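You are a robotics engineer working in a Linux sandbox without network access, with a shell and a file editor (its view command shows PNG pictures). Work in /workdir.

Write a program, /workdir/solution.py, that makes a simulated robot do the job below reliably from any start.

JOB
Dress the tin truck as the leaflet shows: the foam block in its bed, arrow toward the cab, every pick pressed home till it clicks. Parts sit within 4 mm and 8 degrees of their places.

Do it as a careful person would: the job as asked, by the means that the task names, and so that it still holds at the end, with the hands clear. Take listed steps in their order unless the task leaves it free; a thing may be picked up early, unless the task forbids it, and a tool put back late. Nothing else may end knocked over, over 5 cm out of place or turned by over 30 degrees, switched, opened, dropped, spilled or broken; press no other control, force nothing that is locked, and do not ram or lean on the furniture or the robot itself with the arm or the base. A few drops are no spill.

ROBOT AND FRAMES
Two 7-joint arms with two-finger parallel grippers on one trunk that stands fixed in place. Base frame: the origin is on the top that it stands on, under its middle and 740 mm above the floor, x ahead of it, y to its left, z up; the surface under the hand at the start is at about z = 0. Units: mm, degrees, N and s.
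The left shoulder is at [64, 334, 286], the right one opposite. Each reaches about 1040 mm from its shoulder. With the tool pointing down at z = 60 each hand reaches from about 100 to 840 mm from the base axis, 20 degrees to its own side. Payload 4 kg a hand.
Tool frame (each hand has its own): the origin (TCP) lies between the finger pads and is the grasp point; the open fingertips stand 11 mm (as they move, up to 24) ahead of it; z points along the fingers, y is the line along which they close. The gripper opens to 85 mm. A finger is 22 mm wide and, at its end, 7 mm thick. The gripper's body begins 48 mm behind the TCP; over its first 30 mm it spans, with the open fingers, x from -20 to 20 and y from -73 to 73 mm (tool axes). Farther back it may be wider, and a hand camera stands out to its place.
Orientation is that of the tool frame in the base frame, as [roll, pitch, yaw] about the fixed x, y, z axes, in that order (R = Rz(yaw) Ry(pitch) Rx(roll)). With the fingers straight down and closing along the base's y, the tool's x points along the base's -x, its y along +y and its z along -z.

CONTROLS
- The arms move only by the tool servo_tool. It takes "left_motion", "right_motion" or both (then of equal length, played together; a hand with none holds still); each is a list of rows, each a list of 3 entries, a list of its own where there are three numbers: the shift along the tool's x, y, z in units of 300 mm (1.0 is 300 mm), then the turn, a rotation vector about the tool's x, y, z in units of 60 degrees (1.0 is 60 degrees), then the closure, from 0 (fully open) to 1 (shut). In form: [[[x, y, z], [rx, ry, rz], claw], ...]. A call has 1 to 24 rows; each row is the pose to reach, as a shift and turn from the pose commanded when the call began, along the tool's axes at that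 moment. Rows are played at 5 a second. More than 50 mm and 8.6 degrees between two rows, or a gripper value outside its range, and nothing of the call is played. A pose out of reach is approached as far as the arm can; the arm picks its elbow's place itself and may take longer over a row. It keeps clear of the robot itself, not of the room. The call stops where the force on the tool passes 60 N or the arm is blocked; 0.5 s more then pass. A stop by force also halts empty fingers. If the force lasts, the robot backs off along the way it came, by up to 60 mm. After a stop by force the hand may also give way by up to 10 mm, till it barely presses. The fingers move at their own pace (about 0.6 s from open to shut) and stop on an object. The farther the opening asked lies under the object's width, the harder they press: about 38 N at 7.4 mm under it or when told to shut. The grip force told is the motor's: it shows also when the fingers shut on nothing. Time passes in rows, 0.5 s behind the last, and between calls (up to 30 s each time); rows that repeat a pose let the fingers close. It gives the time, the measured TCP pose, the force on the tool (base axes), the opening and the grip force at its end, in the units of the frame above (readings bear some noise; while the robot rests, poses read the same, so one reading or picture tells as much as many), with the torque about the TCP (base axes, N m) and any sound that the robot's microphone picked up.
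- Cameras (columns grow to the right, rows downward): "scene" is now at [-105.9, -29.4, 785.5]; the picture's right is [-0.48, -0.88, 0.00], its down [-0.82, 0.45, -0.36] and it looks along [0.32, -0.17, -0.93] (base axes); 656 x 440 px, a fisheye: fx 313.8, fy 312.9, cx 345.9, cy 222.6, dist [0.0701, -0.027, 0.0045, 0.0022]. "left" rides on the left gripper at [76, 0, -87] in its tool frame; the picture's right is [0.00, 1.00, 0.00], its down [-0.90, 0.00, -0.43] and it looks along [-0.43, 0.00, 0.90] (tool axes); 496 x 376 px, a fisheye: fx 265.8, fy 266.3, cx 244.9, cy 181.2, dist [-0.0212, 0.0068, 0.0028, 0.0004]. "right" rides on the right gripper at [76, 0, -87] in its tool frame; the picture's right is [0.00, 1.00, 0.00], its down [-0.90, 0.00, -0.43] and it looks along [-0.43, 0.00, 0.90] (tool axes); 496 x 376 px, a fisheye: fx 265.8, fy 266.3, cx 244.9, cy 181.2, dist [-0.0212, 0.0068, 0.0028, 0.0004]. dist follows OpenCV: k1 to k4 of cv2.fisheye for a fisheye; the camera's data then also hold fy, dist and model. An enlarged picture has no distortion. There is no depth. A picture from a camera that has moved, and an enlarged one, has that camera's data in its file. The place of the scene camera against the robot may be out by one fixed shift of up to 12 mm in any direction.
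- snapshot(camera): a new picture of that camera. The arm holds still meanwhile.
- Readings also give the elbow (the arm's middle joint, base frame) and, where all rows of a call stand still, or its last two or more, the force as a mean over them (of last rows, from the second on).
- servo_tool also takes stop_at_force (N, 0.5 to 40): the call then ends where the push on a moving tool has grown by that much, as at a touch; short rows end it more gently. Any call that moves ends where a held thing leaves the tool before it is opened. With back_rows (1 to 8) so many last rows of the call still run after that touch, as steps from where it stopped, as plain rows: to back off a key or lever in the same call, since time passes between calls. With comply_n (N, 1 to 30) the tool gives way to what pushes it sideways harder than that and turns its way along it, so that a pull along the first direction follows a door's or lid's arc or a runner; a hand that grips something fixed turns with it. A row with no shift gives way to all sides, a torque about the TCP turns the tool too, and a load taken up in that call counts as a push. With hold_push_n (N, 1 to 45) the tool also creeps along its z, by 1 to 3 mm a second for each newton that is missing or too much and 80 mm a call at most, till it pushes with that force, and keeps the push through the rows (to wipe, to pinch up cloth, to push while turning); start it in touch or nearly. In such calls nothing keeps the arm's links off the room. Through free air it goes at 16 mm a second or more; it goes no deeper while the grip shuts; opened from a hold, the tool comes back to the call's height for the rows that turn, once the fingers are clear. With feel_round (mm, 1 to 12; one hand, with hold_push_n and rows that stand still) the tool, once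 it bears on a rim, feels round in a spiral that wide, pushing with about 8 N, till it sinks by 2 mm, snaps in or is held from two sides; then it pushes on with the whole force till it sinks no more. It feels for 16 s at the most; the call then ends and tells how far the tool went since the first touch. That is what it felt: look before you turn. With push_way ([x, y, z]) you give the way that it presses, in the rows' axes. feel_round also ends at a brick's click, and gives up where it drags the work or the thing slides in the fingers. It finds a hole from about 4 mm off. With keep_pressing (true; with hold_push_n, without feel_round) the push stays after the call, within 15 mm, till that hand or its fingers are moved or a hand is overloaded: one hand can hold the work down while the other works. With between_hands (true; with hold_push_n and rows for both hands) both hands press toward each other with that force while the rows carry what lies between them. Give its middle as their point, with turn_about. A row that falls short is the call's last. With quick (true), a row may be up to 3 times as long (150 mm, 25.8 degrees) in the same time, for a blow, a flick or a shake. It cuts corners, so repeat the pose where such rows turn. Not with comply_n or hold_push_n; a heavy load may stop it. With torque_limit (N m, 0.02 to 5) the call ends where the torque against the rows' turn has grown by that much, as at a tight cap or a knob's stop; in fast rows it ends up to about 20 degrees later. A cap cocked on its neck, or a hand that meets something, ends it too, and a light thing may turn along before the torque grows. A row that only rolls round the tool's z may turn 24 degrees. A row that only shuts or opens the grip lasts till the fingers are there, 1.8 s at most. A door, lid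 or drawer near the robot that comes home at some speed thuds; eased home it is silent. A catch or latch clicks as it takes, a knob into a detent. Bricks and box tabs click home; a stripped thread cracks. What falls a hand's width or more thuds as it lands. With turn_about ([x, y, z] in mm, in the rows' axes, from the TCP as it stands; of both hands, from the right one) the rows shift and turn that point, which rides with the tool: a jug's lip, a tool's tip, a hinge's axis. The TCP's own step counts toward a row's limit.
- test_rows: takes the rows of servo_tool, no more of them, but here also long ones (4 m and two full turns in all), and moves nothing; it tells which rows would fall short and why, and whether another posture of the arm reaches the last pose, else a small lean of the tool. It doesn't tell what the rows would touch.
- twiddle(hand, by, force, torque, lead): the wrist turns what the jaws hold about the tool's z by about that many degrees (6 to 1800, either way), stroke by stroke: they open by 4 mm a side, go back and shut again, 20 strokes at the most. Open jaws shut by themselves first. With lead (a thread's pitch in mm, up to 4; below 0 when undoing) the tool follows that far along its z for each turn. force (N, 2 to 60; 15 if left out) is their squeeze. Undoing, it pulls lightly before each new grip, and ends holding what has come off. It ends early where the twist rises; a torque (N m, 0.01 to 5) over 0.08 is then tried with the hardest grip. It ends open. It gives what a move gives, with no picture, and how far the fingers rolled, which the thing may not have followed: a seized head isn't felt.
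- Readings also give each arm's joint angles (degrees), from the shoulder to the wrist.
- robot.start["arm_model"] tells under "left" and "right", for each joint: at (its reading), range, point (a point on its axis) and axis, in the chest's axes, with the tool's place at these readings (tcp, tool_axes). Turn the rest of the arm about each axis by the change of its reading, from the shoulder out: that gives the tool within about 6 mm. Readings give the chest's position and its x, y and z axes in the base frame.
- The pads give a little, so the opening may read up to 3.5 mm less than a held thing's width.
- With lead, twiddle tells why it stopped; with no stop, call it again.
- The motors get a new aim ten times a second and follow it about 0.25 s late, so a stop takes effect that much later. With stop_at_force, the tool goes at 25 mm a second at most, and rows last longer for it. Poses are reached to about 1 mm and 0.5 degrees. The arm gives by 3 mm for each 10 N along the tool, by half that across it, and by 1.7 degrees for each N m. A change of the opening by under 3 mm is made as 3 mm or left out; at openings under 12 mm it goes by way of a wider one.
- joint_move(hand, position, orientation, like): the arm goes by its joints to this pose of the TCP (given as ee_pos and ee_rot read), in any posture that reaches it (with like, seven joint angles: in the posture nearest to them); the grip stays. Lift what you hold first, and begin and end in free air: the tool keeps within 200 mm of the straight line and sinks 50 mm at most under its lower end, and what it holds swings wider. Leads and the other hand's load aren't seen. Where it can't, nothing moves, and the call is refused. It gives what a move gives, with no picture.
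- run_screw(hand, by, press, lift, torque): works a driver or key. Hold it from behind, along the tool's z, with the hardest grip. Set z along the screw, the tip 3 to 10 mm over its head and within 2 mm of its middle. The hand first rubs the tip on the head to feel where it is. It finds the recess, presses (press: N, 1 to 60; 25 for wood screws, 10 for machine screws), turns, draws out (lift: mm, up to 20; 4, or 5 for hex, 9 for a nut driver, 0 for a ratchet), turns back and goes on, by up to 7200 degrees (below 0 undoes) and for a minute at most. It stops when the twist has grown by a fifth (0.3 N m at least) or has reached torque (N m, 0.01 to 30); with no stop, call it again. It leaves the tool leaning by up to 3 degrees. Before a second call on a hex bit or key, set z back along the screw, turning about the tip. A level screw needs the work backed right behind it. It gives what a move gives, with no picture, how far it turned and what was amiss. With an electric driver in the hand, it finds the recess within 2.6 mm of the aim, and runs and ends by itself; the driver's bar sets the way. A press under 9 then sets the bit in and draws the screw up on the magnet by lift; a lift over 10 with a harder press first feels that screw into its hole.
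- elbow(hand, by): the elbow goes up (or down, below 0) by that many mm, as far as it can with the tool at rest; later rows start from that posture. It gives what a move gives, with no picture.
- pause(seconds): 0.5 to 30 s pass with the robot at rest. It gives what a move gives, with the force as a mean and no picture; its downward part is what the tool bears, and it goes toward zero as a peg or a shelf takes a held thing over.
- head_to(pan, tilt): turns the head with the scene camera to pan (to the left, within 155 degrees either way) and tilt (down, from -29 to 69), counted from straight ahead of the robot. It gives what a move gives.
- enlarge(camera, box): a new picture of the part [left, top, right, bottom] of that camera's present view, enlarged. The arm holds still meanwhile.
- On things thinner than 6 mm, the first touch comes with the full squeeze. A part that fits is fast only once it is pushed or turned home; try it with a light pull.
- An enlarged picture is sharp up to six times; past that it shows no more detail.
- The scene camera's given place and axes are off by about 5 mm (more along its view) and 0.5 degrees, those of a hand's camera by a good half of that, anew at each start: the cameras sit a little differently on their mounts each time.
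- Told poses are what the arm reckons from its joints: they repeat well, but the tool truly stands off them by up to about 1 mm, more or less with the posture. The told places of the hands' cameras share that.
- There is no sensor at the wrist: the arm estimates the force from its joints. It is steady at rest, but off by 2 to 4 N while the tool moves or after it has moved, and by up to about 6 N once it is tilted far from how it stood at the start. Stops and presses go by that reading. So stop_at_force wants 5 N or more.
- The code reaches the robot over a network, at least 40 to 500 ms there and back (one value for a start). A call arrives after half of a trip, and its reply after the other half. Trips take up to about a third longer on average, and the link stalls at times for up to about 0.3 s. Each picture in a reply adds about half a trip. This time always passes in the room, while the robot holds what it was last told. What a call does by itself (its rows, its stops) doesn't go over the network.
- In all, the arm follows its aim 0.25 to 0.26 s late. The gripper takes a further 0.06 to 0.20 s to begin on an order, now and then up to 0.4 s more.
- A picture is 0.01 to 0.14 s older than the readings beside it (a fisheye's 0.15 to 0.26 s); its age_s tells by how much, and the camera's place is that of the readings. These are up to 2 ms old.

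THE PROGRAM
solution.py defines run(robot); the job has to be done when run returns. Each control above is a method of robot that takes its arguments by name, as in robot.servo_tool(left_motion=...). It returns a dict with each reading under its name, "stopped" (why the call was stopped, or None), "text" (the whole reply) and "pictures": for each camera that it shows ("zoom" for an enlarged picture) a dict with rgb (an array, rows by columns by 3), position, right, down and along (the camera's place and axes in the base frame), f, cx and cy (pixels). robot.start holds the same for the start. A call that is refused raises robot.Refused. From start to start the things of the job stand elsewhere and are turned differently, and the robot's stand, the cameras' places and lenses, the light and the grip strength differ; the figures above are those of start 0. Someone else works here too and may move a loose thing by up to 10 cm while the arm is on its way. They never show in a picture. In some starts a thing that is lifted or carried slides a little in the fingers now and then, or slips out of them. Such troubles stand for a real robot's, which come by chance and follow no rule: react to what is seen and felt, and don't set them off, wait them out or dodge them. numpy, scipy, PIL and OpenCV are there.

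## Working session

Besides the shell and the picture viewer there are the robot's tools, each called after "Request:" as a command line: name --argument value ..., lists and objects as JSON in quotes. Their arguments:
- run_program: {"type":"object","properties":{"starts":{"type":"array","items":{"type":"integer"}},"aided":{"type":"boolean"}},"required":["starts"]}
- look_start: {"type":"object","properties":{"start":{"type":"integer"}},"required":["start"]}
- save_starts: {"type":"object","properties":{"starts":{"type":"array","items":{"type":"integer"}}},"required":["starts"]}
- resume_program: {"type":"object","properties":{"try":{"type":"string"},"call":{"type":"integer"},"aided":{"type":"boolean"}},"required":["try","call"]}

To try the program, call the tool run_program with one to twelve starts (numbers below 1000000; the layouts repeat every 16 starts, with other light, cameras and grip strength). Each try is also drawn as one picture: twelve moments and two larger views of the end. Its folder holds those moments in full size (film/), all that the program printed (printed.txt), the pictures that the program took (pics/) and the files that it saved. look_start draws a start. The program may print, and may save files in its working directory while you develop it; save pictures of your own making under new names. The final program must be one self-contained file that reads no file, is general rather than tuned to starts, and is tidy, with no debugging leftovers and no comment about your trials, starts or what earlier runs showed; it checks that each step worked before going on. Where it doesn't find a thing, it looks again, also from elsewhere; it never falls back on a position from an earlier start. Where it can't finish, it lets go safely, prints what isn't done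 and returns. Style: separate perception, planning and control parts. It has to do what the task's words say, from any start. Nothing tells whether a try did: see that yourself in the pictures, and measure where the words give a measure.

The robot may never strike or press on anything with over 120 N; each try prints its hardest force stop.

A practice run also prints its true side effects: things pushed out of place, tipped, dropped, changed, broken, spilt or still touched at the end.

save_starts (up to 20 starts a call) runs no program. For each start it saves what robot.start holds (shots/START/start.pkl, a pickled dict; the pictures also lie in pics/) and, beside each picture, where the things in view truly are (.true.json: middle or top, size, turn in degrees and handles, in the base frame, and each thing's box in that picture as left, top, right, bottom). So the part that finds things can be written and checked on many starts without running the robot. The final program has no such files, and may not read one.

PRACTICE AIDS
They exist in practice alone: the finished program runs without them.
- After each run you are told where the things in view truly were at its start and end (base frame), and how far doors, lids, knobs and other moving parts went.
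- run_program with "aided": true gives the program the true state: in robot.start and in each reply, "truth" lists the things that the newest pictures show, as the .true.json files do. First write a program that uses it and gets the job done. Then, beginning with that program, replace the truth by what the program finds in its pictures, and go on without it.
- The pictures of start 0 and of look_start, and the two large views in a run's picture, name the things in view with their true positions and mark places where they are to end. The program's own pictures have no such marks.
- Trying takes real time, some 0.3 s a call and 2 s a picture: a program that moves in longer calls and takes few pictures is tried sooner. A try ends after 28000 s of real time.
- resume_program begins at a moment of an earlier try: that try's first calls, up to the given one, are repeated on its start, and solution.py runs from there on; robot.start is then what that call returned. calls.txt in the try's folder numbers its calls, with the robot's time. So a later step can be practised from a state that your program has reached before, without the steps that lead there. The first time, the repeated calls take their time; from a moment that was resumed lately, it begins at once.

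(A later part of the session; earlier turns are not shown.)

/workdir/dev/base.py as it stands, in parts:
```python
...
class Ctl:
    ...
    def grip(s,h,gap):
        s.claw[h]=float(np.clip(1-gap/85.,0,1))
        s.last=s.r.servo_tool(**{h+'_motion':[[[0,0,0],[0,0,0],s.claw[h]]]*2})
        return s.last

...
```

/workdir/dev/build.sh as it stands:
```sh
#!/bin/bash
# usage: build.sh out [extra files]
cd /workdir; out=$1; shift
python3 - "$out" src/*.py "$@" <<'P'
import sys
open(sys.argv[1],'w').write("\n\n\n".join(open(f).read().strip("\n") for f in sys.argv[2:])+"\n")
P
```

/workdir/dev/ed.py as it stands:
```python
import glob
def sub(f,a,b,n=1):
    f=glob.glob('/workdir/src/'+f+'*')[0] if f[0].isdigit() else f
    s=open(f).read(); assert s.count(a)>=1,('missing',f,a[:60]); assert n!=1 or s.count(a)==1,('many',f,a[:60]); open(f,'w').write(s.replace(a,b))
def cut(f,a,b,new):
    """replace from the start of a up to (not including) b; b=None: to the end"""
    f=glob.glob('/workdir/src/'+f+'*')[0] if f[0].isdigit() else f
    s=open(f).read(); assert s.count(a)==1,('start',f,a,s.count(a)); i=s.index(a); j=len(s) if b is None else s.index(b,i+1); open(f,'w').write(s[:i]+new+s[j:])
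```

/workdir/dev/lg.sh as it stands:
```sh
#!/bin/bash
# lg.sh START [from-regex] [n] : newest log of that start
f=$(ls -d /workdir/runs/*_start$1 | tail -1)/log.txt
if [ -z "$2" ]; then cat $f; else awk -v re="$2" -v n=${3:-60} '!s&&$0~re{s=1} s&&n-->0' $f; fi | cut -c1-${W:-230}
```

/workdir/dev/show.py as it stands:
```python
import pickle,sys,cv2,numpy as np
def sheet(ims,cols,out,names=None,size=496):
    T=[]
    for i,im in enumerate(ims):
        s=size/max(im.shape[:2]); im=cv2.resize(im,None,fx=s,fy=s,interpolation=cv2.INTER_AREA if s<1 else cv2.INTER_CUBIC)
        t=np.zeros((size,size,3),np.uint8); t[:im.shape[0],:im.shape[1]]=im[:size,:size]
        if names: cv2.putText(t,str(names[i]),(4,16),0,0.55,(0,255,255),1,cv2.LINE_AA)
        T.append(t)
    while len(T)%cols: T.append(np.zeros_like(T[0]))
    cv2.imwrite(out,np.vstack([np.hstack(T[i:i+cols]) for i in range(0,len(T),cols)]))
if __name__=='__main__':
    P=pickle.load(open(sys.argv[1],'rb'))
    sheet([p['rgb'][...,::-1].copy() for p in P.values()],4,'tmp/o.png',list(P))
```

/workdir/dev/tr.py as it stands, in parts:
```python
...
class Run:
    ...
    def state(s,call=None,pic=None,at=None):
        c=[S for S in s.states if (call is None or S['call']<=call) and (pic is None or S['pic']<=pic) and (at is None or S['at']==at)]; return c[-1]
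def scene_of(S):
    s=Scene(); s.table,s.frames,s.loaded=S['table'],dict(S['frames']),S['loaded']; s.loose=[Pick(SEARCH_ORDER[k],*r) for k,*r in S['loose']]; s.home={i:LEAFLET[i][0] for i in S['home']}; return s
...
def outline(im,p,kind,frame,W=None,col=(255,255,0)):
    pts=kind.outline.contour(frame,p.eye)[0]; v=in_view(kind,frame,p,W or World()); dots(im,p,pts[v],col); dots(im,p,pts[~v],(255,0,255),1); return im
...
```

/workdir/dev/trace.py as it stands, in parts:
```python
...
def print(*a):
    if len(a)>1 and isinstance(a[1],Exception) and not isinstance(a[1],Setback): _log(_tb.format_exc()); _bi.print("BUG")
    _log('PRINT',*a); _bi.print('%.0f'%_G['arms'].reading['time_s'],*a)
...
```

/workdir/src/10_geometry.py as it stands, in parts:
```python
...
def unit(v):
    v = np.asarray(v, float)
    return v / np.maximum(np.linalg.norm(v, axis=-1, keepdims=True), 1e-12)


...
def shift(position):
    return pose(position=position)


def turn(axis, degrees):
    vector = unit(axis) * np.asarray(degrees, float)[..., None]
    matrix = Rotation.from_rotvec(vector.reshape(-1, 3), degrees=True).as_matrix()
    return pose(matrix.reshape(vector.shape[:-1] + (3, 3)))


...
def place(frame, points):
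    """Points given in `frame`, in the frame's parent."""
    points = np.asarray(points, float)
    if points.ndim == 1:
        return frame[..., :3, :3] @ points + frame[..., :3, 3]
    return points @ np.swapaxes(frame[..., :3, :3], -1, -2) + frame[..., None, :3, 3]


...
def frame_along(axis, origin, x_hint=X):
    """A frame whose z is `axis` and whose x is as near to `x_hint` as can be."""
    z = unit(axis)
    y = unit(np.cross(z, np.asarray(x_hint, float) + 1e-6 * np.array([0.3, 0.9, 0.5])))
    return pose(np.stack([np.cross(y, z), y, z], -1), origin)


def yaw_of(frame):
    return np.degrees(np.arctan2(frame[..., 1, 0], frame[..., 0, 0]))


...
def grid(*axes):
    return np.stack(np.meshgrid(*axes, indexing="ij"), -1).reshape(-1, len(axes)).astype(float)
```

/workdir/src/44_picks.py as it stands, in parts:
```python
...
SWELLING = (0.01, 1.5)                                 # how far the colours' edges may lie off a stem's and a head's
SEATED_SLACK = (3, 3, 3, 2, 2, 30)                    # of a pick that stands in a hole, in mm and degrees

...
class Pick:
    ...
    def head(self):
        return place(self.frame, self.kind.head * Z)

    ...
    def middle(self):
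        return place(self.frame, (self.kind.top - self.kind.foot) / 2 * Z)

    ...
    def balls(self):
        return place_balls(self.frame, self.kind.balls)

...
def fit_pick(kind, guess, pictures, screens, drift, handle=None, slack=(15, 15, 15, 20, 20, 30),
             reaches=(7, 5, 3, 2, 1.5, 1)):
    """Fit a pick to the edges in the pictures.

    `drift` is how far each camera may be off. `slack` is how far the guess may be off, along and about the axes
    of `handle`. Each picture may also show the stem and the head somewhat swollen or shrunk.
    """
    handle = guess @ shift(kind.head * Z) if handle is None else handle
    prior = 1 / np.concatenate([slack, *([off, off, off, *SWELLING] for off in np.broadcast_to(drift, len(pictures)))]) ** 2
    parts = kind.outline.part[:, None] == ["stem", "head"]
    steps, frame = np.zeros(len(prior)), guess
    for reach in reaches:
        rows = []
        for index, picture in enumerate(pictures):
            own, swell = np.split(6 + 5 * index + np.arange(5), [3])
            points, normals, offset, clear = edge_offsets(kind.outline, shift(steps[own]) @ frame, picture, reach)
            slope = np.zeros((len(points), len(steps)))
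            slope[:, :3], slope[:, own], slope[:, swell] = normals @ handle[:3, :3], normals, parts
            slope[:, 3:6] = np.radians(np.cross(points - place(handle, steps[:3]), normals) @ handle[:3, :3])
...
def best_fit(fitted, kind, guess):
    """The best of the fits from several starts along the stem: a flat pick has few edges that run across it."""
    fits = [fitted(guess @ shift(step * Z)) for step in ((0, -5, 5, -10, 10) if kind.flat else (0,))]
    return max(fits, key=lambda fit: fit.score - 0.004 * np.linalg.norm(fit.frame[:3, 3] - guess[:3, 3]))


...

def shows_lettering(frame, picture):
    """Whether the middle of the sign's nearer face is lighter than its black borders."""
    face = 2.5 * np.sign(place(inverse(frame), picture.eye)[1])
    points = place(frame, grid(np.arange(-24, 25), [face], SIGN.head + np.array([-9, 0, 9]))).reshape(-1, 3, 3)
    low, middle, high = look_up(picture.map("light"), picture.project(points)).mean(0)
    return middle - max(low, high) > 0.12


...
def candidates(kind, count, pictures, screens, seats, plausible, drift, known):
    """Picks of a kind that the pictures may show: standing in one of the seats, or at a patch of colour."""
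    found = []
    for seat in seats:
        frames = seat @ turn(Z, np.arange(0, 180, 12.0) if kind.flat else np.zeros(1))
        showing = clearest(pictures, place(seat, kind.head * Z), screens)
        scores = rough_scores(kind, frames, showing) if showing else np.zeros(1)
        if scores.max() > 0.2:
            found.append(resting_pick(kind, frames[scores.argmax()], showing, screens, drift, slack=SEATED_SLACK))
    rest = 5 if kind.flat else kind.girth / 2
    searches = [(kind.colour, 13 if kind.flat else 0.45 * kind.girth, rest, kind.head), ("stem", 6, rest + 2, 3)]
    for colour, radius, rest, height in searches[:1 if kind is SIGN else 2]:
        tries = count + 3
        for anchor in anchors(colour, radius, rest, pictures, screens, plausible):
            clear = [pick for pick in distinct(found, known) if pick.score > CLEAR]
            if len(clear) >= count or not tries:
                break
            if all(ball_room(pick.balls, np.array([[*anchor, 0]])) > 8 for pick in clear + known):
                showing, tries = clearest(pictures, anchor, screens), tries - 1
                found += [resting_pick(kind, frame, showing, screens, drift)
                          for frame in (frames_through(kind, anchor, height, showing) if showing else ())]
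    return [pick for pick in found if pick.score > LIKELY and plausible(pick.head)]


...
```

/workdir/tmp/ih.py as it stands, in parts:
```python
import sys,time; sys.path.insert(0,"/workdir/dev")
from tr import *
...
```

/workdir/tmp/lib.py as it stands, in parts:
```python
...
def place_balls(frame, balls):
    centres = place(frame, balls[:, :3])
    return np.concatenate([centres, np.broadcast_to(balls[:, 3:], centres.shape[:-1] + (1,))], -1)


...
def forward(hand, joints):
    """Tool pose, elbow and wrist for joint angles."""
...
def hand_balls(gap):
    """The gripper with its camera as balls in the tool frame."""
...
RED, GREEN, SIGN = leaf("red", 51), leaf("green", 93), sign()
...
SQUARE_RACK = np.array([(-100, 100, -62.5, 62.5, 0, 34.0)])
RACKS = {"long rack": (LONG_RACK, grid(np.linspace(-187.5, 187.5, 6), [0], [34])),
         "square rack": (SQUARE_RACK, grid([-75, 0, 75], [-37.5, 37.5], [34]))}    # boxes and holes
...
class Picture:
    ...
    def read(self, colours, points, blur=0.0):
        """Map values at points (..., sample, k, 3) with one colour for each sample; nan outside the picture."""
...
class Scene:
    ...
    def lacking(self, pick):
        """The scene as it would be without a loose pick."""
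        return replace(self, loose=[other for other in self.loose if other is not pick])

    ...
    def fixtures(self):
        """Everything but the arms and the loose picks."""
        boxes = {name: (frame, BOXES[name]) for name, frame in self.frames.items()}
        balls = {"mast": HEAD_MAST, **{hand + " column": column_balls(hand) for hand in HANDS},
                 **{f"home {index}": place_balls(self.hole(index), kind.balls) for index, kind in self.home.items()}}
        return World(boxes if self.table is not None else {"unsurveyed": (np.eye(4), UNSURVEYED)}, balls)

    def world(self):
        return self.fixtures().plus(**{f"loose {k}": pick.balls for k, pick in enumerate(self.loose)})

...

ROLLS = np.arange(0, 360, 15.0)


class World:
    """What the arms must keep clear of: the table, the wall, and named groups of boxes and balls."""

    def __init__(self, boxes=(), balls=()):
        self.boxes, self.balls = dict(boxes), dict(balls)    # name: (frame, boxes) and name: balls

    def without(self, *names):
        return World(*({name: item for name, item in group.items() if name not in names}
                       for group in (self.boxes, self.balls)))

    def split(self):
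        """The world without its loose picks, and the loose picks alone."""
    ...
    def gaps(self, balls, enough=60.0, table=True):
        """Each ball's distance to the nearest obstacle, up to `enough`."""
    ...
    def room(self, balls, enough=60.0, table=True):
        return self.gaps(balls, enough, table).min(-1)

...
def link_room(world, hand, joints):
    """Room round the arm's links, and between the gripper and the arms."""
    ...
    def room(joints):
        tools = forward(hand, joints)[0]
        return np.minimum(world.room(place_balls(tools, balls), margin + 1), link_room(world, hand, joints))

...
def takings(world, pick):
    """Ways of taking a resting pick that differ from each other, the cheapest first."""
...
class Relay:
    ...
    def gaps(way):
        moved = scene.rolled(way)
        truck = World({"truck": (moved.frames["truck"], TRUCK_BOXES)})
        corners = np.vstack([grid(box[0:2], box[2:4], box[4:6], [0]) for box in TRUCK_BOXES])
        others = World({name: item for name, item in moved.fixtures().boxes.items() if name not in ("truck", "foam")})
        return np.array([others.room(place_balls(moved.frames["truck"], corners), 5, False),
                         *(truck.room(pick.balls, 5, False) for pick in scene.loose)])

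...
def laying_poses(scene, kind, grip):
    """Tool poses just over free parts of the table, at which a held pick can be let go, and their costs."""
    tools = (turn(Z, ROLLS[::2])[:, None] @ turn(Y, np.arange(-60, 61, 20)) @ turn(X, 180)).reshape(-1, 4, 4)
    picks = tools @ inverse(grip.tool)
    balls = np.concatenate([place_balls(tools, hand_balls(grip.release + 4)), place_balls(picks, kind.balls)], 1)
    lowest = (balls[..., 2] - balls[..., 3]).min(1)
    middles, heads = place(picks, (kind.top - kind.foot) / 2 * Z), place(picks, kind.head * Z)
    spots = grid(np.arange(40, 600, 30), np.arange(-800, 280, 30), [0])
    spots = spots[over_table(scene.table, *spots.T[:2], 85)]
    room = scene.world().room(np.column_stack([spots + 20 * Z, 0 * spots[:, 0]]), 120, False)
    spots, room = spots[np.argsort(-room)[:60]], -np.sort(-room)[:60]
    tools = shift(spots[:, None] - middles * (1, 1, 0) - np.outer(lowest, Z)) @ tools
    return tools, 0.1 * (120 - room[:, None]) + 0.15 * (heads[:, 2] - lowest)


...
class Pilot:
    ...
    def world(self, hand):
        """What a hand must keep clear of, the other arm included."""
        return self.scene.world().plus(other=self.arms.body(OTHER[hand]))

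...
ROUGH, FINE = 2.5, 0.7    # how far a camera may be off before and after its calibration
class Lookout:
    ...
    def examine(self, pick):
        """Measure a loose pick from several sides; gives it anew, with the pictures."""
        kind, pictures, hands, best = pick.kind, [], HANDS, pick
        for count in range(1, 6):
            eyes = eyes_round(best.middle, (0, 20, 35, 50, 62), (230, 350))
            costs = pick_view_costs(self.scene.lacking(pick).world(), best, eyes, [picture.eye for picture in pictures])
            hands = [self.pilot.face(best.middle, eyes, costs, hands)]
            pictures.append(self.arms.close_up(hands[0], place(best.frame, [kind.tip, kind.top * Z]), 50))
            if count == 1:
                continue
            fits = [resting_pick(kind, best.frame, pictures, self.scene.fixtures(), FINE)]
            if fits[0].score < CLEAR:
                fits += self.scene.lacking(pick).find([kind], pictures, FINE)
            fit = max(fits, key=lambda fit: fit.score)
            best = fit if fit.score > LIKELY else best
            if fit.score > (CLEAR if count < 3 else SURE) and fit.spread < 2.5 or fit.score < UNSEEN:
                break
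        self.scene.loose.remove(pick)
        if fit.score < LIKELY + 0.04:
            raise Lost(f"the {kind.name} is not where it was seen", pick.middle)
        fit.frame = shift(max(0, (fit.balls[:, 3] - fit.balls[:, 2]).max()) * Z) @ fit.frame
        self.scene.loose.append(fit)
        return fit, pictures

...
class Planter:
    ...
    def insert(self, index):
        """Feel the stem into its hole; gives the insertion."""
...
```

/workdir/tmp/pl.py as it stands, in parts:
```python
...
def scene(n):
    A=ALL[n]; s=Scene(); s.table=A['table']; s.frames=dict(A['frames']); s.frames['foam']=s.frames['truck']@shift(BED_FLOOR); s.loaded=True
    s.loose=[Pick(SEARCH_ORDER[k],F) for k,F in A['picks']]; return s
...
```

```bash
cd /workdir && cat > tmp/e.py <<'E'
import sys,re; sys.path.insert(0,'/workdir/dev')
from ed import *
s=open('/workdir/src/44_picks.py').read()
s=re.sub(r'SWELLING = .*\n','',s); open('/workdir/src/44_picks.py','w').write(s)
sub('44','''Each picture may also show the stem and the head somewhat swollen or shrunk.''','''The colours may show a flat pick's stem and head somewhat swollen or shrunk.''')
sub('44','''    prior = 1 / np.concatenate([slack, *([off, off, off, *SWELLING] for off in np.broadcast_to(drift, len(pictures)))]) ** 2
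    parts = kind.outline.part[:, None] == ["stem", "head"]
''','''    slacks = [(off, off, off, 0.4, 1.5) for off in np.broadcast_to(drift, len(pictures))]
    prior = 1 / np.concatenate([slack, *slacks]) ** 2
    parts = (kind.outline.part[:, None] == ["stem", "head"]) & kind.flat
''')
sub('44','''def shows_lettering(''','''def settled(pick, pictures, screens, drift):
    """The better fit of a flat pick that is nearly level on the table: it rests on its collar and its head."""
    kind, along = pick.kind, unit(pick.frame[:3, 2] * (1, 1, 0))
    if not kind.flat or pick.middle[2] > 20:
        return pick
    collar = 4.5 if kind is SIGN else 7
    frame = frame_along(along + (kind.girth / 2 - collar) / kind.top * Z, pick.frame[:3, 3] * (1, 1, 0) + collar * Z,
                        np.cross(Z, along))
    fit = best_fit(lambda start: fit_pick(kind, start, pictures, screens, drift, slack=(10, 0.3, 10, 0.2, 10, 1)), kind, frame)
    return fit if fit.score > pick.score - 0.04 else pick


def shows_lettering(''')
sub('44','''        frames = seat @ turn(Z, np.arange(0, 180, 12.0) if kind.flat else np.zeros(1))
''','''        frames = seat[None]
        if kind.flat:
            frames = (seat @ shift(grid([-6, 0, 6], [-6, 0, 6], [0]))[:, None] @ turn(Z, ROLLS[:12])).reshape(-1, 4, 4)
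''')
sub('44','''SEATED_SLACK = (3, 3, 3, 2, 2, 30)  ''','''ROLLS = np.arange(0, 360, 15.0)
SEATED_SLACK = (3, 3, 3, 2, 2, 30)  ''')
sub('44','''ROLLS = np.arange(0, 360, 15.0)
SEATED''','''SEATED''')
sub('50','''ROLLS = np.arange(0, 360, 15.0)


class World''','''
class World''')
sub('50','''=====


class World''','''=====

class World''')
sub('70','''            fit = max(fits, key=lambda fit: fit.score)
            best''','''            fit = settled(max(fits, key=lambda fit: fit.score), pictures, self.scene.fixtures(), FINE)
            best''')
sub('70','''shift(max(0, (fit.balls[:, 3] - fit.balls[:, 2]).max()) * Z)''','''shift(np.clip((fit.balls[:, 3] - fit.balls[:, 2]).max(), 0, 3) * Z)''')
sub('56','''scene.world().room(np.column_stack''','''scene.world().gaps(np.column_stack''')
E
python tmp/e.py; head -12 src/10_geometry.py; cat src/20_robot.py | head -60; W=200 dev/lg.sh 46 '974.4.*plant 7' 400 | grep -E 'best_taking|make_room|roll|= examine|plant ' | cut -c8-170 | head -24
```

```text
# =============================================================================
# Geometry: poses are 4 x 4 matrices (or stacks of them), in mm and degrees
# =============================================================================

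X, Y, Z = np.eye(3)


def unit(v):
    v = np.asarray(v, float)
    return v / np.maximum(np.linalg.norm(v, axis=-1, keepdims=True), 1e-12)


# =============================================================================
# Model of the robot
# =============================================================================

HANDS = ("right", "left")
OTHER = {"left": "right", "right": "left"}
SHOULDER = {"left": np.array([60.0, 330.0, 286.0]), "right": np.array([60.0, -330.0, 286.0])}
JOINT_SIGN = {"left": np.array([-1, 1, 1, 1, 1, 1, 1.0]), "right": np.array([1, 1, -1, 1, -1, 1, -1.0])}
JOINT_LOW = np.array([-150, -126, -175, 14, -170, 12, -170.0])   # the arm is never stretched, the wrist never flipped
JOINT_HIGH = np.array([150, 126, 175, 145, 170, 117, 170.0])
UPPER_ARM, FOREARM, HAND_LENGTH = 420.8, 314.3, 309.5
FLANGE = turn(Z, 180.0)
FULL_GAP, FINGER_HALF_WIDTH = 85.0, 10.5
CAMERA_MOUNT = pose(np.array([[0, -0.9027, -0.4303], [1, 0, 0], [0, -0.4303, 0.9027]]), (76, 0, -87))
FINGER_ROW = 225                                                 # the fingers hide the picture below this row
FREE_VIEW_TILT = 14.0                                            # to the middle of the part above it
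HAND_BULK = np.array([(0, 0, -20, 45), (0, 0, -85, 70), (70, 0, -125, 50), (0, 0, -170, 45.0)])
DETOUR_SPREAD = np.array([20, 20, 10, 25, 20, 20, 15.0])
PARKING = {"left": np.array([8, 10, 0, 75, 0, 90, 0.0]), "right": np.array([-55, 25, 0, 60, 0, 95, 0.0])}
WALL_Y = 430.0                                                   # a wall runs close behind the left shoulder
ELBOW_BULK = 75.0
HEAD_MAST = np.vstack([chain((0, 0, 30), (10, 0, 130), 58, 3), chain((-15, 0, 170), (-160, 0, 760), 42, 12),
                       [(-125, 0, 800, 85)]])


def forward(hand, joints):
    """Tool pose, elbow and wrist for joint angles."""
    q = np.moveaxis(np.asarray(joints, float) * JOINT_SIGN[hand], -1, 0)
    elbow = shift(SHOULDER[hand]) @ turn(Z, q[0]) @ turn(Y, q[1]) @ turn(Z, q[2]) @ shift(Z * UPPER_ARM)
    wrist = elbow @ turn(Y, q[3]) @ shift(Z * FOREARM)
    tool = wrist @ turn(Z, q[4]) @ turn(Y, q[5]) @ turn(Z, q[6]) @ shift(Z * HAND_LENGTH) @ FLANGE
    return tool, elbow[..., :3, 3], wrist[..., :3, 3]


def posture(hand, tools):
    """Joint angles, elbow up, that reach the tool poses. Out of reach, the arm comes out stretched."""
    reach = tools[..., :3, 3] - HAND_LENGTH * tools[..., :3, 2] - SHOULDER[hand]
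    length = np.linalg.norm(reach, axis=-1)
    bend = np.arccos(np.clip((length ** 2 - UPPER_ARM ** 2 - FOREARM ** 2) / (2 * UPPER_ARM * FOREARM), -1, 1))
    lean = np.arccos(reach[..., 2] / length) - np.arctan2(FOREARM * np.sin(bend), UPPER_ARM + FOREARM * np.cos(bend))
    heading = np.arctan2(reach[..., 1], reach[..., 0])
    wrist = inverse(turn(Z, np.degrees(heading)) @ turn(Y, np.degrees(lean + bend))) @ tools @ FLANGE
    angles = [heading, lean, np.zeros_like(lean), bend, np.arctan2(wrist[..., 1, 2], wrist[..., 0, 2]),
              np.arccos(np.clip(wrist[..., 2, 2], -1, 1)), np.arctan2(wrist[..., 2, 1], -wrist[..., 2, 0])]
    return np.degrees(np.stack(angles, -1)) * JOINT_SIGN[hand]


def joint_room(joints):
    return np.minimum(joints - JOINT_LOW, JOINT_HIGH - joints).min(-1)


def fingertip(gap):
    """How far the fingertips stand ahead of the TCP."""
    return -33.2 + np.sqrt(57.2 ** 2 - (gap / 2 - 5.2) ** 2)


@functools.lru_cache(maxsize=None)
def hand_balls(gap):
    """The gripper with its camera as balls in the tool frame."""
    half, tip = gap / 2, fingertip(gap)
#456 p113 plant 7
#464 p116  = examine (<red leaf [460. -80.   7.] ax[ -8 100  -4] s0.76 sp1.6 err[-0.9  2.3  1.3] dt0(t92) dyaw1>,()) 
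#464 p116  make_room <red leaf [460. -80.   7.] ax[ -8 100  -4] s0.76 sp1.6 err[-0.9  2.3  1.3] dt0(t92) dyaw1> 7 None
#464 p116  = make_room False cpu6
#464 p116 !! plant no way to bring the red leaf to its hole
#464 p116 plant 7
#470 p118  = examine (<red leaf [ 315. -333.    6.] ax[96 27 -2] s0.72 sp2.1 err[-0.  -1.2  0.1] dt-1(t92) dyaw-1>,()) 
#470 p118  make_room <red leaf [ 315. -333.    6.] ax[96 27 -2] s0.72 sp2.1 err[-0.  -1.2  0.1] dt-1(t92) dyaw-1> 7 None
#470 p118   = best_taking <right <stem z-14 lean-90 bite2.8 op22> c5.3 dep[ 17. -10.   2.]> 
#470 p118   = best_taking <left <stem z-20 lean-90 bite5.4 op22> c0.9 dep[0. 0. 0.]> 
#470 p118   = best_taking <left <stem z-20 lean-90 bite5.4 op22> c0.9 dep[0. 0. 0.]> 
#470 p118   roll 80
#478 p119  = make_room True cpu7
#482 p121  = examine (<red leaf [ 315. -331.    7.] ax[95 30 -3] s0.67 sp1.3 err[-0.2  0.6  0.7] dt-0(t92) dyaw1>,()) 
#482 p121  = best_taking <left <stem z-20 lean-90 bite6.8 op22> c0.5 dep[0. 0. 0.]> 
#516 p127 plant 8
#522 p129  = examine (<red leaf [460. -80.   6.] ax[ -8 100  -3] s0.76 sp1.6 err[-0.9  2.3  0.2] dt-0(t92) dyaw0>,()) 
#522 p129  make_room <red leaf [460. -80.   6.] ax[ -8 100  -3] s0.76 sp1.6 err[-0.9  2.3  0.2] dt-0(t92) dyaw0> 8 None
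#522 p129  = make_room False cpu5
#522 p129 !! plant no way to bring the red leaf to its hole
#522 p129 plant 8
#527 p131  = examine (<red leaf [460. -81.   8.] ax[ -8 100  -5] s0.81 sp2.1 err[-1.1  1.1  1.5] dt1(t92) dyaw1>,()) 
#527 p131  make_room <red leaf [460. -81.   8.] ax[ -8 100  -5] s0.81 sp2.1 err[-1.1  1.1  1.5] dt1(t92) dyaw1> 8 None
#527 p131  = make_room False cpu5
```

```bash
cd /workdir && sed -i 's/^X, Y, Z = np.eye(3)$/X, Y, Z = np.eye(3)\nROLLS = np.arange(0, 360, 15.0)/' src/10_geometry.py && sed -n 60,92p src/20_robot.py; grep -n -A32 'def find_rack' src/42_large.py; cat > tmp/rk.py <<'E'
import sys,time; sys.path.insert(0,"/workdir/dev")
from tr import *
for n,call in ((46,522),(42,446),(42,536)):
    R=Run(n); S=R.state(call=call,at='fetch'); sc=scene_of(S); pk=sc.loose[-1]; print(n,pk.middle,pk.frame[:3,2]*100,sc.frames['truck'][:3,3],sc.frames['long rack'][:3,3],yaw_of(sc.frames['long rack']))
    for d in (0,20,35,45,70):
        s2=replace(sc,frames={**sc.frames,'long rack':shift(d*X)@sc.frames['long rack']}); W=s2.lacking(pk).world(); o=takings(W,pk)
        print(d,[(t.hand[0],t.grip.part,round(place(t.grip.tool,t.grip.middle)[2]),t.grip.opening,round(t.grip.bite,1),round(t.cost,1)) for t in o[:3]])
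E
export OMP_NUM_THREADS=1; python tmp/rk.py | sed 's/np.float64//g'
```

```text
    half, tip = gap / 2, fingertip(gap)
    crank = (0, 55 + 7 * min(1, gap / 45), -63 - 25 * gap / FULL_GAP)
    finger = np.vstack([
        grid([-FINGER_HALF_WIDTH, FINGER_HALF_WIDTH], [half + 0.5, half + 6.5], [tip - 0.5], [0.5]),
        grid([-7.5, 0, 7.5], [half + 3.5], tip - np.array([3.5, 11, 20, 31]), [3.6]),
        grid([-2.5, 2.5], [half + 6.7], tip - np.array([12, 22, 33]), [6.6]),
        grid([-7, 7], [half + 8], [tip - 45], [8]),
        *(chain((x, half + 24, tip - 50), np.add(crank, (x, 0, 0)), 8.5, 4) for x in (-6, 6)),
        *(chain((x, half + 7, tip - 58), (x, 14, -76), 8, 3) for x in (-12, 12))])
    body = np.vstack([grid([0], [-10, 10], [-62], [16]), grid([0], [-25, 0, 25], [-84], [19]),
                      grid([-20, 20], [-17, 17], [-116], [16]), chain((0, 0, -135), (0, 0, -200), 40, 3),
                      grid([-45], [-9, 9], [-96, -112], [15]), [(80, 0, -101, 20), (52, 0, -118, 10)],
                      grid([62], [-28, 0, 28], [-156], [22])])
    return np.vstack([finger, finger * (1, -1, 1, 1), body])


def arm_balls(hand, joints):
    """Tool pose, and the links from shoulder to gripper as balls."""
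    tool, elbow, wrist = forward(hand, joints)
    shoulder = np.broadcast_to(SHOULDER[hand], elbow.shape)
    links = np.concatenate([chain(shoulder, elbow, 54, 7)[..., 1:, :], chain(elbow, wrist, 50, 6)[..., 1:, :],
                            chain(wrist, wrist + 80 * tool[..., :3, 2], 45, 3)[..., 1:, :]], -2)
    return tool, links


def column_balls(hand):
    return chain(SHOULDER[hand] * (1, 1, 0) + 20 * Z, SHOULDER[hand], 56, 7)


@functools.lru_cache(maxsize=None)
def parked_upper_arm(hand):
    return chain(SHOULDER[hand], forward(hand, PARKING[hand])[1], 60, 8)
61:def find_rack(pictures, box):
62-    match, frame = best_rectangle(plan_view(pictures, "wood", box[5]), 2 * box[1], 2 * box[3])
63-    if match < 0.5:
64-        return None
65-    close = [picture for picture in pictures if picture.lens is None]
66-    return settle(outline_score(block_outline("wood", box), close, 3.0), frame, 9, 4)[0]
67-
68-
69-def rim_score(pictures, width):
70-    """How much brighter the bed's rim is than what lies to either side of it."""
71-    rear, front, side, height = BED_RIM.values()
72-    runs = [np.linspace(a, b, 24) for a, b in (((rear + 6, -side, height), (front, -side, height)),
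73-                                               ((rear + 6, side, height), (front, side, height)),
74-                                               ((rear, 6 - side, height), (rear, side - 6, height)))]
75-    points = np.vstack([run[:, None] + width * np.outer((0, -1, 1), across) for run, across in zip(runs, (Y, Y, X))])
76-
77-    def score(frames):
78-        total, count = 0.0, 0.0
79-        for picture in pictures:
80-            places = place(frames, points.reshape(-1, 3)).reshape(len(frames), 3, -1, 3, 3)
81-            blur = 0.3 * width * picture.pixels_per_mm(places[0, 0, 0, 0])
82-            light = look_up(picture.map("light", blur), picture.project(places))
83-            ridge = np.minimum(light[..., :1] - light[..., 1:], 0.25)
84-            ridge = 0.75 * ridge.min(-1) + 0.25 * ridge.max(-1)
85-            total, count = total + np.nansum(ridge, (1, 2)), count + np.isfinite(ridge).sum((1, 2))
86-        return total / np.maximum(count, 72)
87-    return score
88-
89-
90-def find_table(pictures):
91-    """The table's edges (near x, far x, right y, left y)."""
92-    plan = plan_view(pictures, "grey", 0) - 0.3
93-    ahead, across = plan[:, (MAP_Y > -850) & (MAP_Y < 300)].mean(1), plan[(MAP_X > 150) & (MAP_X < 500)].mean(0)
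46 [460.1 -79.7   6.2] [-7.7 99.7 -3. ] [347.1 -62.6   0. ] [509.  -97.4   0. ] 90.39666666666666
0 []
20 [('r', 'stem', 26, 22, (4.1), (7.7)), ('l', 'stem', 26, 22, (4.1), (7.7)), ('r', 'stem', 26, 22, (4.1), (7.7))]
35 [('r', 'stem', 26, 22, (2.9), (6.8)), ('l', 'stem', 26, 22, (2.9), (6.8)), ('r', 'stem', 26, 22, (2.9), (6.8))]
45 [('r', 'stem', 26, 14, (3.2), (5.5)), ('l', 'stem', 26, 14, (3.2), (5.5)), ('r', 'stem', 26, 14, (3.2), (5.5))]
70 [('r', 'stem', 26, 14, (3.2), (5.5)), ('l', 'stem', 26, 14, (3.2), (5.5)), ('r', 'stem', 26, 14, (3.2), (5.5))]
42 [ 441.5 -139.3   11.2] [-24.   97.1  -2.1] [ 344.6 -138.6    0. ] [509.  -99.7   0. ] 90.18816666666666
0 [('r', 'stem', -14, 10, (10.0), (16.7)), ('r', 'stem', -14, 10, (10.0), (16.7)), ('l', 'stem', -14, 10, (10.0), (16.7))]
20 [('r', 'stem', -14, 22, (7.5), (11.9)), ('r', 'stem', -14, 22, (7.5), (11.9)), ('l', 'stem', -14, 14, (7.6), (12.0))]
35 [('r', 'stem', -14, 14, (9.3), (6.2)), ('r', 'stem', -14, 14, (9.3), (6.2)), ('l', 'stem', -20, 14, (7.7), (6.3))]
45 [('r', 'stem', -20, 14, (6.9), (5.7)), ('r', 'stem', -20, 14, (6.9), (5.7)), ('l', 'stem', -20, 14, (6.9), (5.7))]
70 [('r', 'stem', -20, 14, (7.6), (4.1)), ('r', 'stem', -20, 14, (7.6), (4.1)), ('l', 'stem', -20, 14, (5.9), (4.8))]
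42 [ 442.5 -136.9   11.6] [-24.1  97.   -2.1] [ 344.6 -135.4    0. ] [509.  -99.7   0. ] 90.18816666666666
0 [('r', 'stem', 26, 10, (2.9), (20.4)), ('l', 'stem', 26, 10, (2.9), (20.4)), ('r', 'stem', 26, 10, (2.9), (20.4))]
20 [('r', 'stem', -14, 22, (10.0), (11.0)), ('r', 'stem', -14, 22, (10.0), (11.0)), ('l', 'stem', -14, 22, (10.0), (11.0))]
35 [('r', 'stem', -20, 14, (8.1), (5.8)), ('r', 'stem', -20, 14, (8.1), (5.8)), ('l', 'stem', -20, 14, (8.1), (5.8))]
45 [('r', 'stem', -20, 14, (7.3), (5.1)), ('r', 'stem', -20, 14, (7.3), (5.1)), ('l', 'stem', -20, 14, (7.3), (5.1))]
70 [('r', 'stem', -20, 14, (8.1), (4.0)), ('r', 'stem', -20, 14, (8.1), (4.0)), ('l', 'stem', -20, 14, (6.4), (4.4))]
```

```bash
cd /workdir && W=170 dev/lg.sh 42 '1368.7.*plant 8' 330 | cut -c8- | grep -vE 'park|!! (plant|take|fetch)|PRINT|= find \(\)|look_aslant|= best_taking .*c[12][0-9]|aim_again' | sed -E 's/ sp[0-9.]+//; s/(take|examine|make_room) <.*/\1/; s/stopped in row.*FORCE/FORCE/' | grep -vE '^#[0-9]+ p[0-9]+ +(take|examine|measure)$' | head -95
```

```text
#562 p132 plant 8
#568 p134  = examine (<red leaf [ 438. -137.   11.] ax[-22  98  -1] s0.68 err[-2.3  3.7  5.5] dt-0(t91) dyaw0>,()) 
#568 p134  make_room
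#568 p134  = make_room False cpu12
#569 p134     . l [ 488.5 -108.2  141.6] F [1.3 0.  0.9] gap 14.0 0.2  
#573 p135     . l [ 462.9 -186.3   52.7] F [ 1.7 -1.3  1.5] gap 14.0 0.0  
#574 p135     . l [ 456.2 -192.3   29.6] F [ 1.8 -1.1  2.6] gap 13.5 0.0  
#575 p135     . l [ 456.3 -192.5   28.7] F [ 2.4 -1.   1.2] gap 5.1 19.3  
#576 p135     . l [ 456.5 -192.5   81.1] F [ 1.8 -1.1  0.6] gap 0.0 17.6 stopped in row 12 (left hand): the held thing left the tool 
#577 p135     . l [ 456.7 -192.5   81.2] F [ 1.7 -1.2  0.5] gap 14.0 0.1  
#578 p135  search (red leaf)
#587 p141   = find (<red leaf [ 393. -312.  238.] ax[-22 -74 -64] s0.38 err[ 8.4 20.1 63.1] dt129(t0) dyaw-41>) cpu3
#590 p143   = find (<red leaf [ 383. -332.  195.] ax[ 70  -8 -71] s0.42 err[-2.4 -0.1 19.8] dt135(t0) dyaw2>) 
#593 p145   = find (<red leaf [ 382. -334.  253.] ax[   6   -2 -100] s0.49 err[-2.7 -1.7 77.6] dt176(t0) dyaw6>) cpu3
#593 p145 plant 8
#594 p145   joint_move right [-66.  -4.   8. 125. -47.  87. -92.] [-74.  -4.  -0. 125. -47.  87. -92.] None None
#597 p146   joint_move right [-39.  -1. -15. 123. -11.  79. -45.] [-32.  -1.  -9. 123. -11.  79. -45.] None None
#599 p147   = find (<red leaf [ 390. -328.  183.] ax[-21 -15  97] s0.39 err[4.9 3.6 7.7] dt15(t0) dyaw-9>) 
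#600 p147   joint_move right [20. -1. 10. 75.  9. 68. 42.] [11. -1.  1. 74.  9. 68. 42.] None None
#602 p148   = find (<red leaf [ 384. -332.  174.] ax[  6   6 100] s0.47 err[-0.8  0.3 -0.8] dt5(t0) dyaw-7>) 
#604 p149   = find (<red leaf [ 385. -332.  178.] ax[  3   2 100] s0.46 err[-0.2  0.4  3.5] dt2(t0) dyaw-9>) cpu3
#607 p150   = find (<red leaf [ 385. -332.  178.] ax[  3   2 100] s0.46 err[-0.2  0.4  3.5] dt2(t0) dyaw-9>) cpu3
#607 p150  = examine (<red leaf [ 385. -332.  178.] ax[  3   2 100] s0.46 err[-0.2  0.4  3.5] dt2(t0) dyaw-9>,()) cpu11
#607 p150  make_room
#607 p150   = best_taking <right <face z94 lean15 bite9.0 op24> c2.2 dep[0. 0. 0.]> cpu3
#607 p150   = best_taking <right <face z94 lean15 bite9.0 op24> c2.2 dep[-15. -13.   2.]> cpu3
#607 p150   = best_taking <right <face z94 lean15 bite9.0 op24> c0.8 dep[ 1. 20.  2.]> cpu3
#607 p150   = best_taking <right <face z94 lean15 bite9.0 op24> c0.2 dep[0. 0. 0.]> 
#607 p150   = best_taking <right <face z94 lean15 bite9.0 op24> c0.8 dep[18. -9.  2.]> cpu3
#607 p150   = best_taking <right <face z94 lean15 bite9.0 op24> c0.2 dep[0. 0. 0.]> 
#607 p150   = best_taking <right <face z94 lean15 bite9.0 op24> c0.8 dep[15. 13.  2.]> cpu3
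#607 p150   roll 50
#608 p150      . r [ 384.8 -243.9  289.4] F [-0.4  0.2 -0.4] gap 0.0 17.8  
#611 p150      . r [ 345.  -359.4  118. ] F [-0.1  0.8  0.4] gap 0.0 18.5  
#612 p150      . r [ 345.  -323.2  118.3] F [-0.3 -1.9  1.3] gap 0.0 17.9  
#613 p150    look_at_foam
#615 p151    = look_at_foam () 
#615 p151  = make_room True cpu23
#622 p153   = find (<red leaf [ 385. -283.  176.] ax[ -2  -1 100] s0.53 err[-0.   0.1  0.6] dt1(t0) dyaw17>) 
#625 p154   = find (<red leaf [ 385. -283.  176.] ax[ -1  -2 100] s0.53 err[-0.4 -0.5  1.3] dt1(t0) dyaw5>) cpu3
#625 p154  = examine (<red leaf [ 385. -283.  176.] ax[ -1  -2 100] s0.53 err[-0.4 -0.5  1.3] dt1(t0) dyaw5>,()) cpu5
#626 p154     . l [ 392.8 -170.4  262.5] F [ 2.8 -2.7  2.1] gap 21.9 0.0  
#630 p155     . l [ 410.3 -258.4  187.6] F [ 1.8 -2.5  1.7] gap 21.9 0.0  
#631 p155     . l [ 394.3 -274.1  178.3] F [ 2.7 -2.   3.5] gap 21.9 0.0  
#632 p155     . l [ 394.1 -273.9  177.2] F [ 1.5 -2.4  1.6] gap 5.9 20.0  
#633 p155     . l [ 423.2 -246.5  194.1] F [ 1.1 -2.3  0.7] gap 5.1 19.5  
#634 p155     . l [ 424.  -246.4  248. ] F [ 1.7 -2.3 -1.9] gap 5.7 20.1  
#634 p155  hand_over <face z94 lean15 bite9.0 op24>
#635 p155     . r [ 341.7 -732.1  385. ] F [0.3 0.3 0.5] gap 24.0 0.1  
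#637 p155   joint_move left [ 40.  28.  -4.  82. -39.  59.  78.] [ 49.  16.   0.  89. -16.  61.  41.] stopped (left hand): the held thing left the tool; the comman
#639 p155     . l [326.9 -94.4 318.5] F [ 1.1 -2.   2.4] gap 14.0 0.0  
#640 p155  !! hand_over the red leaf has slipped out of the fingers
#640 p155  search (red leaf)
#646 p159   = find (<red leaf [ 137. -473.   16.] ax[ 58  65 -48] s0.37 err[-163.7 -177.2 -159. ] dt119(t0) dyaw-90>) 
#655 p165   = find (<red leaf [ 302. -294.  178.] ax[ 7 10 99] s0.40 err[1.3 1.9 3.1] dt7(t0) dyaw-5>) 
#661 p169   = find (<red leaf [ 296. -301.  166.] ax[-64 -73  24] s0.47 err[-5.4 -5.2 -9.1] dt76(t0) dyaw36>) 
#664 p171   = find (<red leaf [ 302. -296.  176.] ax[ -2  -2 100] s0.56 err[1.3 0.  1. ] dt2(t0) dyaw-5>) 
#664 p171 plant 8
#669 p173   = find (<red leaf [ 262. -217.  132.] ax[-38  49  79] s0.43 err[-39.4  78.8 -43.4] dt38(t0) dyaw-46>) 
#671 p174   = find (<red leaf [ 302. -284.  176.] ax[  6 -45  89] s0.42 err[ 1.2 12.2  1.2] dt27(t0) dyaw5>) 
#673 p175   = find (<red leaf [ 307. -296.  174.] ax[-11   2  99] s0.38 err[ 5.9  0.1 -0.8] dt6(t0) dyaw79>) 
#675 p176   = find (<red leaf [ 300. -295.  182.] ax[ -8   3 100] s0.46 err[-0.5  1.5  6.9] dt5(t0) dyaw14>) cpu5
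#675 p176  = examine (<red leaf [ 300. -295.  182.] ax[ -8   3 100] s0.46 err[-0.5  1.5  6.9] dt5(t0) dyaw14>,()) cpu12
#675 p176  = best_taking <right <face z94 lean15 bite9.0 op24> c0.2 dep[0. 0. 0.]> cpu3
#678 p177  search (red leaf)
#681 p179   = find (<red leaf [ 372. -217.  189.] ax[ 27  15 -95] s0.38 err[71.3 79.3 13.7] dt162(t0) dyaw46>) 
#712 p199    joint_move right [-85.  -3.   9. 124. -35.  70. -84.] [-95.  -3.  -0. 123. -36.  71. -84.] None None
#725 p206   = find (<red leaf [ 206. -300.   21.] ax[-91  17 -37] s0.48 err[ -94.6   -3.6 -154.5] dt112(t0) dyaw-20>) 
#727 p207   = find (<red leaf [ 244. -294.   75.] ax[-92   9 -39] s0.42 err[-56.6   2.4 -99.8] dt113(t0) dyaw3>) 
#729 p207    joint_move right [ 78.   3.  -7. 123.  22.  69.  74.] [ 84.   3.  -0. 123.  22.  69.  75.] None None
#732 p209 plant 8
#734 p209   joint_move right [ 78.  32.  -4. 124.  24.  65. 140.] [ 77.  35.  -0. 125.  22.  61. 147.] stopped (right hand): the force on the tool passed its limit
#739 p210   joint_move right [-14.  13.   1. 118.  -5.  74. 121.] [-15.  14.  -0. 118.  -5.  73. 120.] None pop
#740 p210   joint_move right [-14.  21.   1. 123.  -6.  60. 123.] [-15.  22.  -0. 124.  -6.  59. 122.] None snap
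#741 p211  !! examine the red leaf is not where it was seen
#741 p211  search (red leaf)
#742 p211   joint_move right [-22. -16.   2. 102.  -8. 101. 128.] [-25. -16.  -0. 102.  -9. 102. 129.] None pop, pop
#744 p213   = find (<red leaf [ 351. -431.   20.] ax[ 84 -32 -43] s0.38 err[  41.1  -46.7 -156.8] dt115(t0) dyaw34>) 
#748 p215   joint_move right [ 38.  -3.  -7.  91. -10.  97. 120.] [ 46.  -3.  -0.  92. -10.  97. 119.] None None
#766 p227   joint_move right [-73.   2.  11.  87.  -5.  81.  24.] [-83.   2.  -0.  87.  -5.  81.  23.] None None
#768 p229   = find (<red leaf [ 323. -413.   83.] ax[15 14 98] s0.48 err[ 13.1 -28.7 -93.6] dt12(t0) dyaw16>) 
#771 p231   = find (<red leaf [ 204. -274.   21.] ax[-80  49 -34] s0.41 err[-105.8  110.4 -155.8] dt110(t0) dyaw44>) 
#792 p241    joint_move right [ 75.   2.  -8. 123.  21.  69.  33.] [ 83.   2.  -0. 124.  21.  69.  33.] None None
#793 p242   = find (<red leaf [ 351. -431.   20.] ax[ 84 -32 -43] s0.38 err[  41.1  -46.7 -156.8] dt115(t0) dyaw34>) 
#795 p243 plant 9
#800 p245  = examine (<green leaf [ 444. -692.    6.] ax[90 43 -3] s0.74 err[2.2 1.  0.5] dt1(t91) dyaw0>,()) 
#800 p245  = best_taking <right <stem z48 lean90 bite6.1 op22> c0.0 dep[0. 0. 0.]> 
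#801 p245     . r [ 433.5 -689.6  143. ] F [-1.9  1.   0.4] gap 22.4 0.1  
#804 p246     . r [ 431.5 -699.3   50.2] F [-0.8 -0.4  0.8] gap 22.4 0.1  
#805 p246     . r [ 431.6 -697.8   24.5] F [-0.1 -0.8  0. ] gap 22.4 0.1  
#806 p246     . r [ 431.3 -698.2   24.7] F [-0.9 -0.7 -0.4] gap 4.3 18.5  
#807 p246     . r [ 431.9 -698.4   94.6] F [ 0.9  0.6 -0.4] gap 4.3 18.5  
#807 p246  hand_over <face z136 lean15 bite9.0 op24>
#808 p246     . l [455.8 140.3 372.4] F [ 1.5 -1.3  1.5] gap 24.0 0.1  
#811 p246   joint_move left [  67.    3.  -10.   82.   40.   82. -134.] [  76.    3.   -1.   83.   40.   82. -134.] None None
```

```bash
cd /workdir && cat runs/022_start4[026]/log.txt runs/016*/log.txt | grep -E '= examine' | sed -E 's/.*<([a-z]+ ?[a-z]*) .* s(0\.[0-9]+) .*err\[([^]]*)\].*/\2 \1 \3/' | sort | head -14; tail -12 runs/022_start46/log.txt | cut -c1-200; grep -B6 -m1 'PRINT setback: no free way' runs/022_start41/log.txt | sed -E 's/ {6,}/  /' | cut -c1-220; cat > tmp/v.py <<'E'
import sys; sys.path.insert(0,"/workdir/dev")
from tr import *
R=Run(46); S=R.states[-1]; sc=scene_of(S); print(S['joints']); j=S['joints']['right']; T=forward('right',j)[0]; print(T[:3,3],T[:3,2]*100)
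W=sc.world(); print(link_room(W,'right',j),W.room(place_balls(T,hand_balls(24))))
S=R.state(at='clear_away'); print(S['joints'])
E
python tmp/v.py
```

```text
0.42 cream pumpkin -2.7  0.   0.4
0.42 red leaf -0.6  0.7 -3. 
0.46 red leaf -0.2  0.4  3.5
0.46 red leaf -0.5  1.5  6.9
0.53 red leaf -0.4 -0.5  1.3
0.60 red leaf  1.1  0.8 12. 
0.62 red leaf -1.   5.1  5.4
0.64 red leaf -1.5  6.   5.1
0.65 cream pumpkin -0.3  1.1  0.3
0.65 red leaf -0.5  4.8  5.4
0.67 red leaf -0.2  0.6  0.7
0.68 cream pumpkin  1.8  0.8 -0.1
0.68 orange blossom -0.8  2.7  1.7
0.68 red leaf -2.3  3.7  5.5
2846.9 #1352 p562    . l [358.7  82.1 119.2] F [-1.4  1.9  1.6] gap 0.0 29.6  
2847.7 #1353 p562  look_at_foam
2852.9 #1356 p563  = look_at_foam () 
2852.9 #1356 p563 park right
2852.9 #1356 p563 !! park no free way for the right arm
2852.9 #1356 p563 PRINT setback: no free way for the right arm
2852.9 #1356 p563 park right
2852.9 #1356 p563 !! park no free way for the right arm
2852.9 #1356 p563 PRINT setback: no free way for the right arm
2852.9 #1356 p563 park left
2862.8 #1357 p563 PRINT not done: the red leaf at (-65, 43, 85) is not home
2862.8 #1357 p563 PRINT not done: the sign at (18, 12, 112) is not home
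1560.3 #723 p284  . l [339.6   9.7 334.7] F [ 1.1 -0.8  2.3] gap 44.9 37.0  
1561.6 #724 p284  . r [312.2 -34.8 315.1] F [-1.1 -0.9 -0.7] gap 18.2 0.0  
1563.4 #725 p284  show 3
1563.4 #725 p284  park right
1577.3 #728 p284  !! show no free way for the right arm
1577.3 #728 p284  !! plant no free way for the right arm
1577.3 #728 p284  PRINT setback: no free way for the right arm
{'right': array([ 86.9,  11.5,  -5.7, 112.4,  30.1,  56.9,  96.9]), 'left': array([ 9.4, 10. ,  2.3, 75. , -0.6, 90.1, -5.9])}
[173.4  35.3 240.4] [ 40.    6.7 -91.4]
55.958168029785156 44.818985
{'right': array([ 86.9,  11.6,  -5.6, 112.3,  30.1,  57. ,  97. ]), 'left': array([  9.6,  47.8,  -2.6,  57.5, -20.6,  96.9,  34.6])}
```

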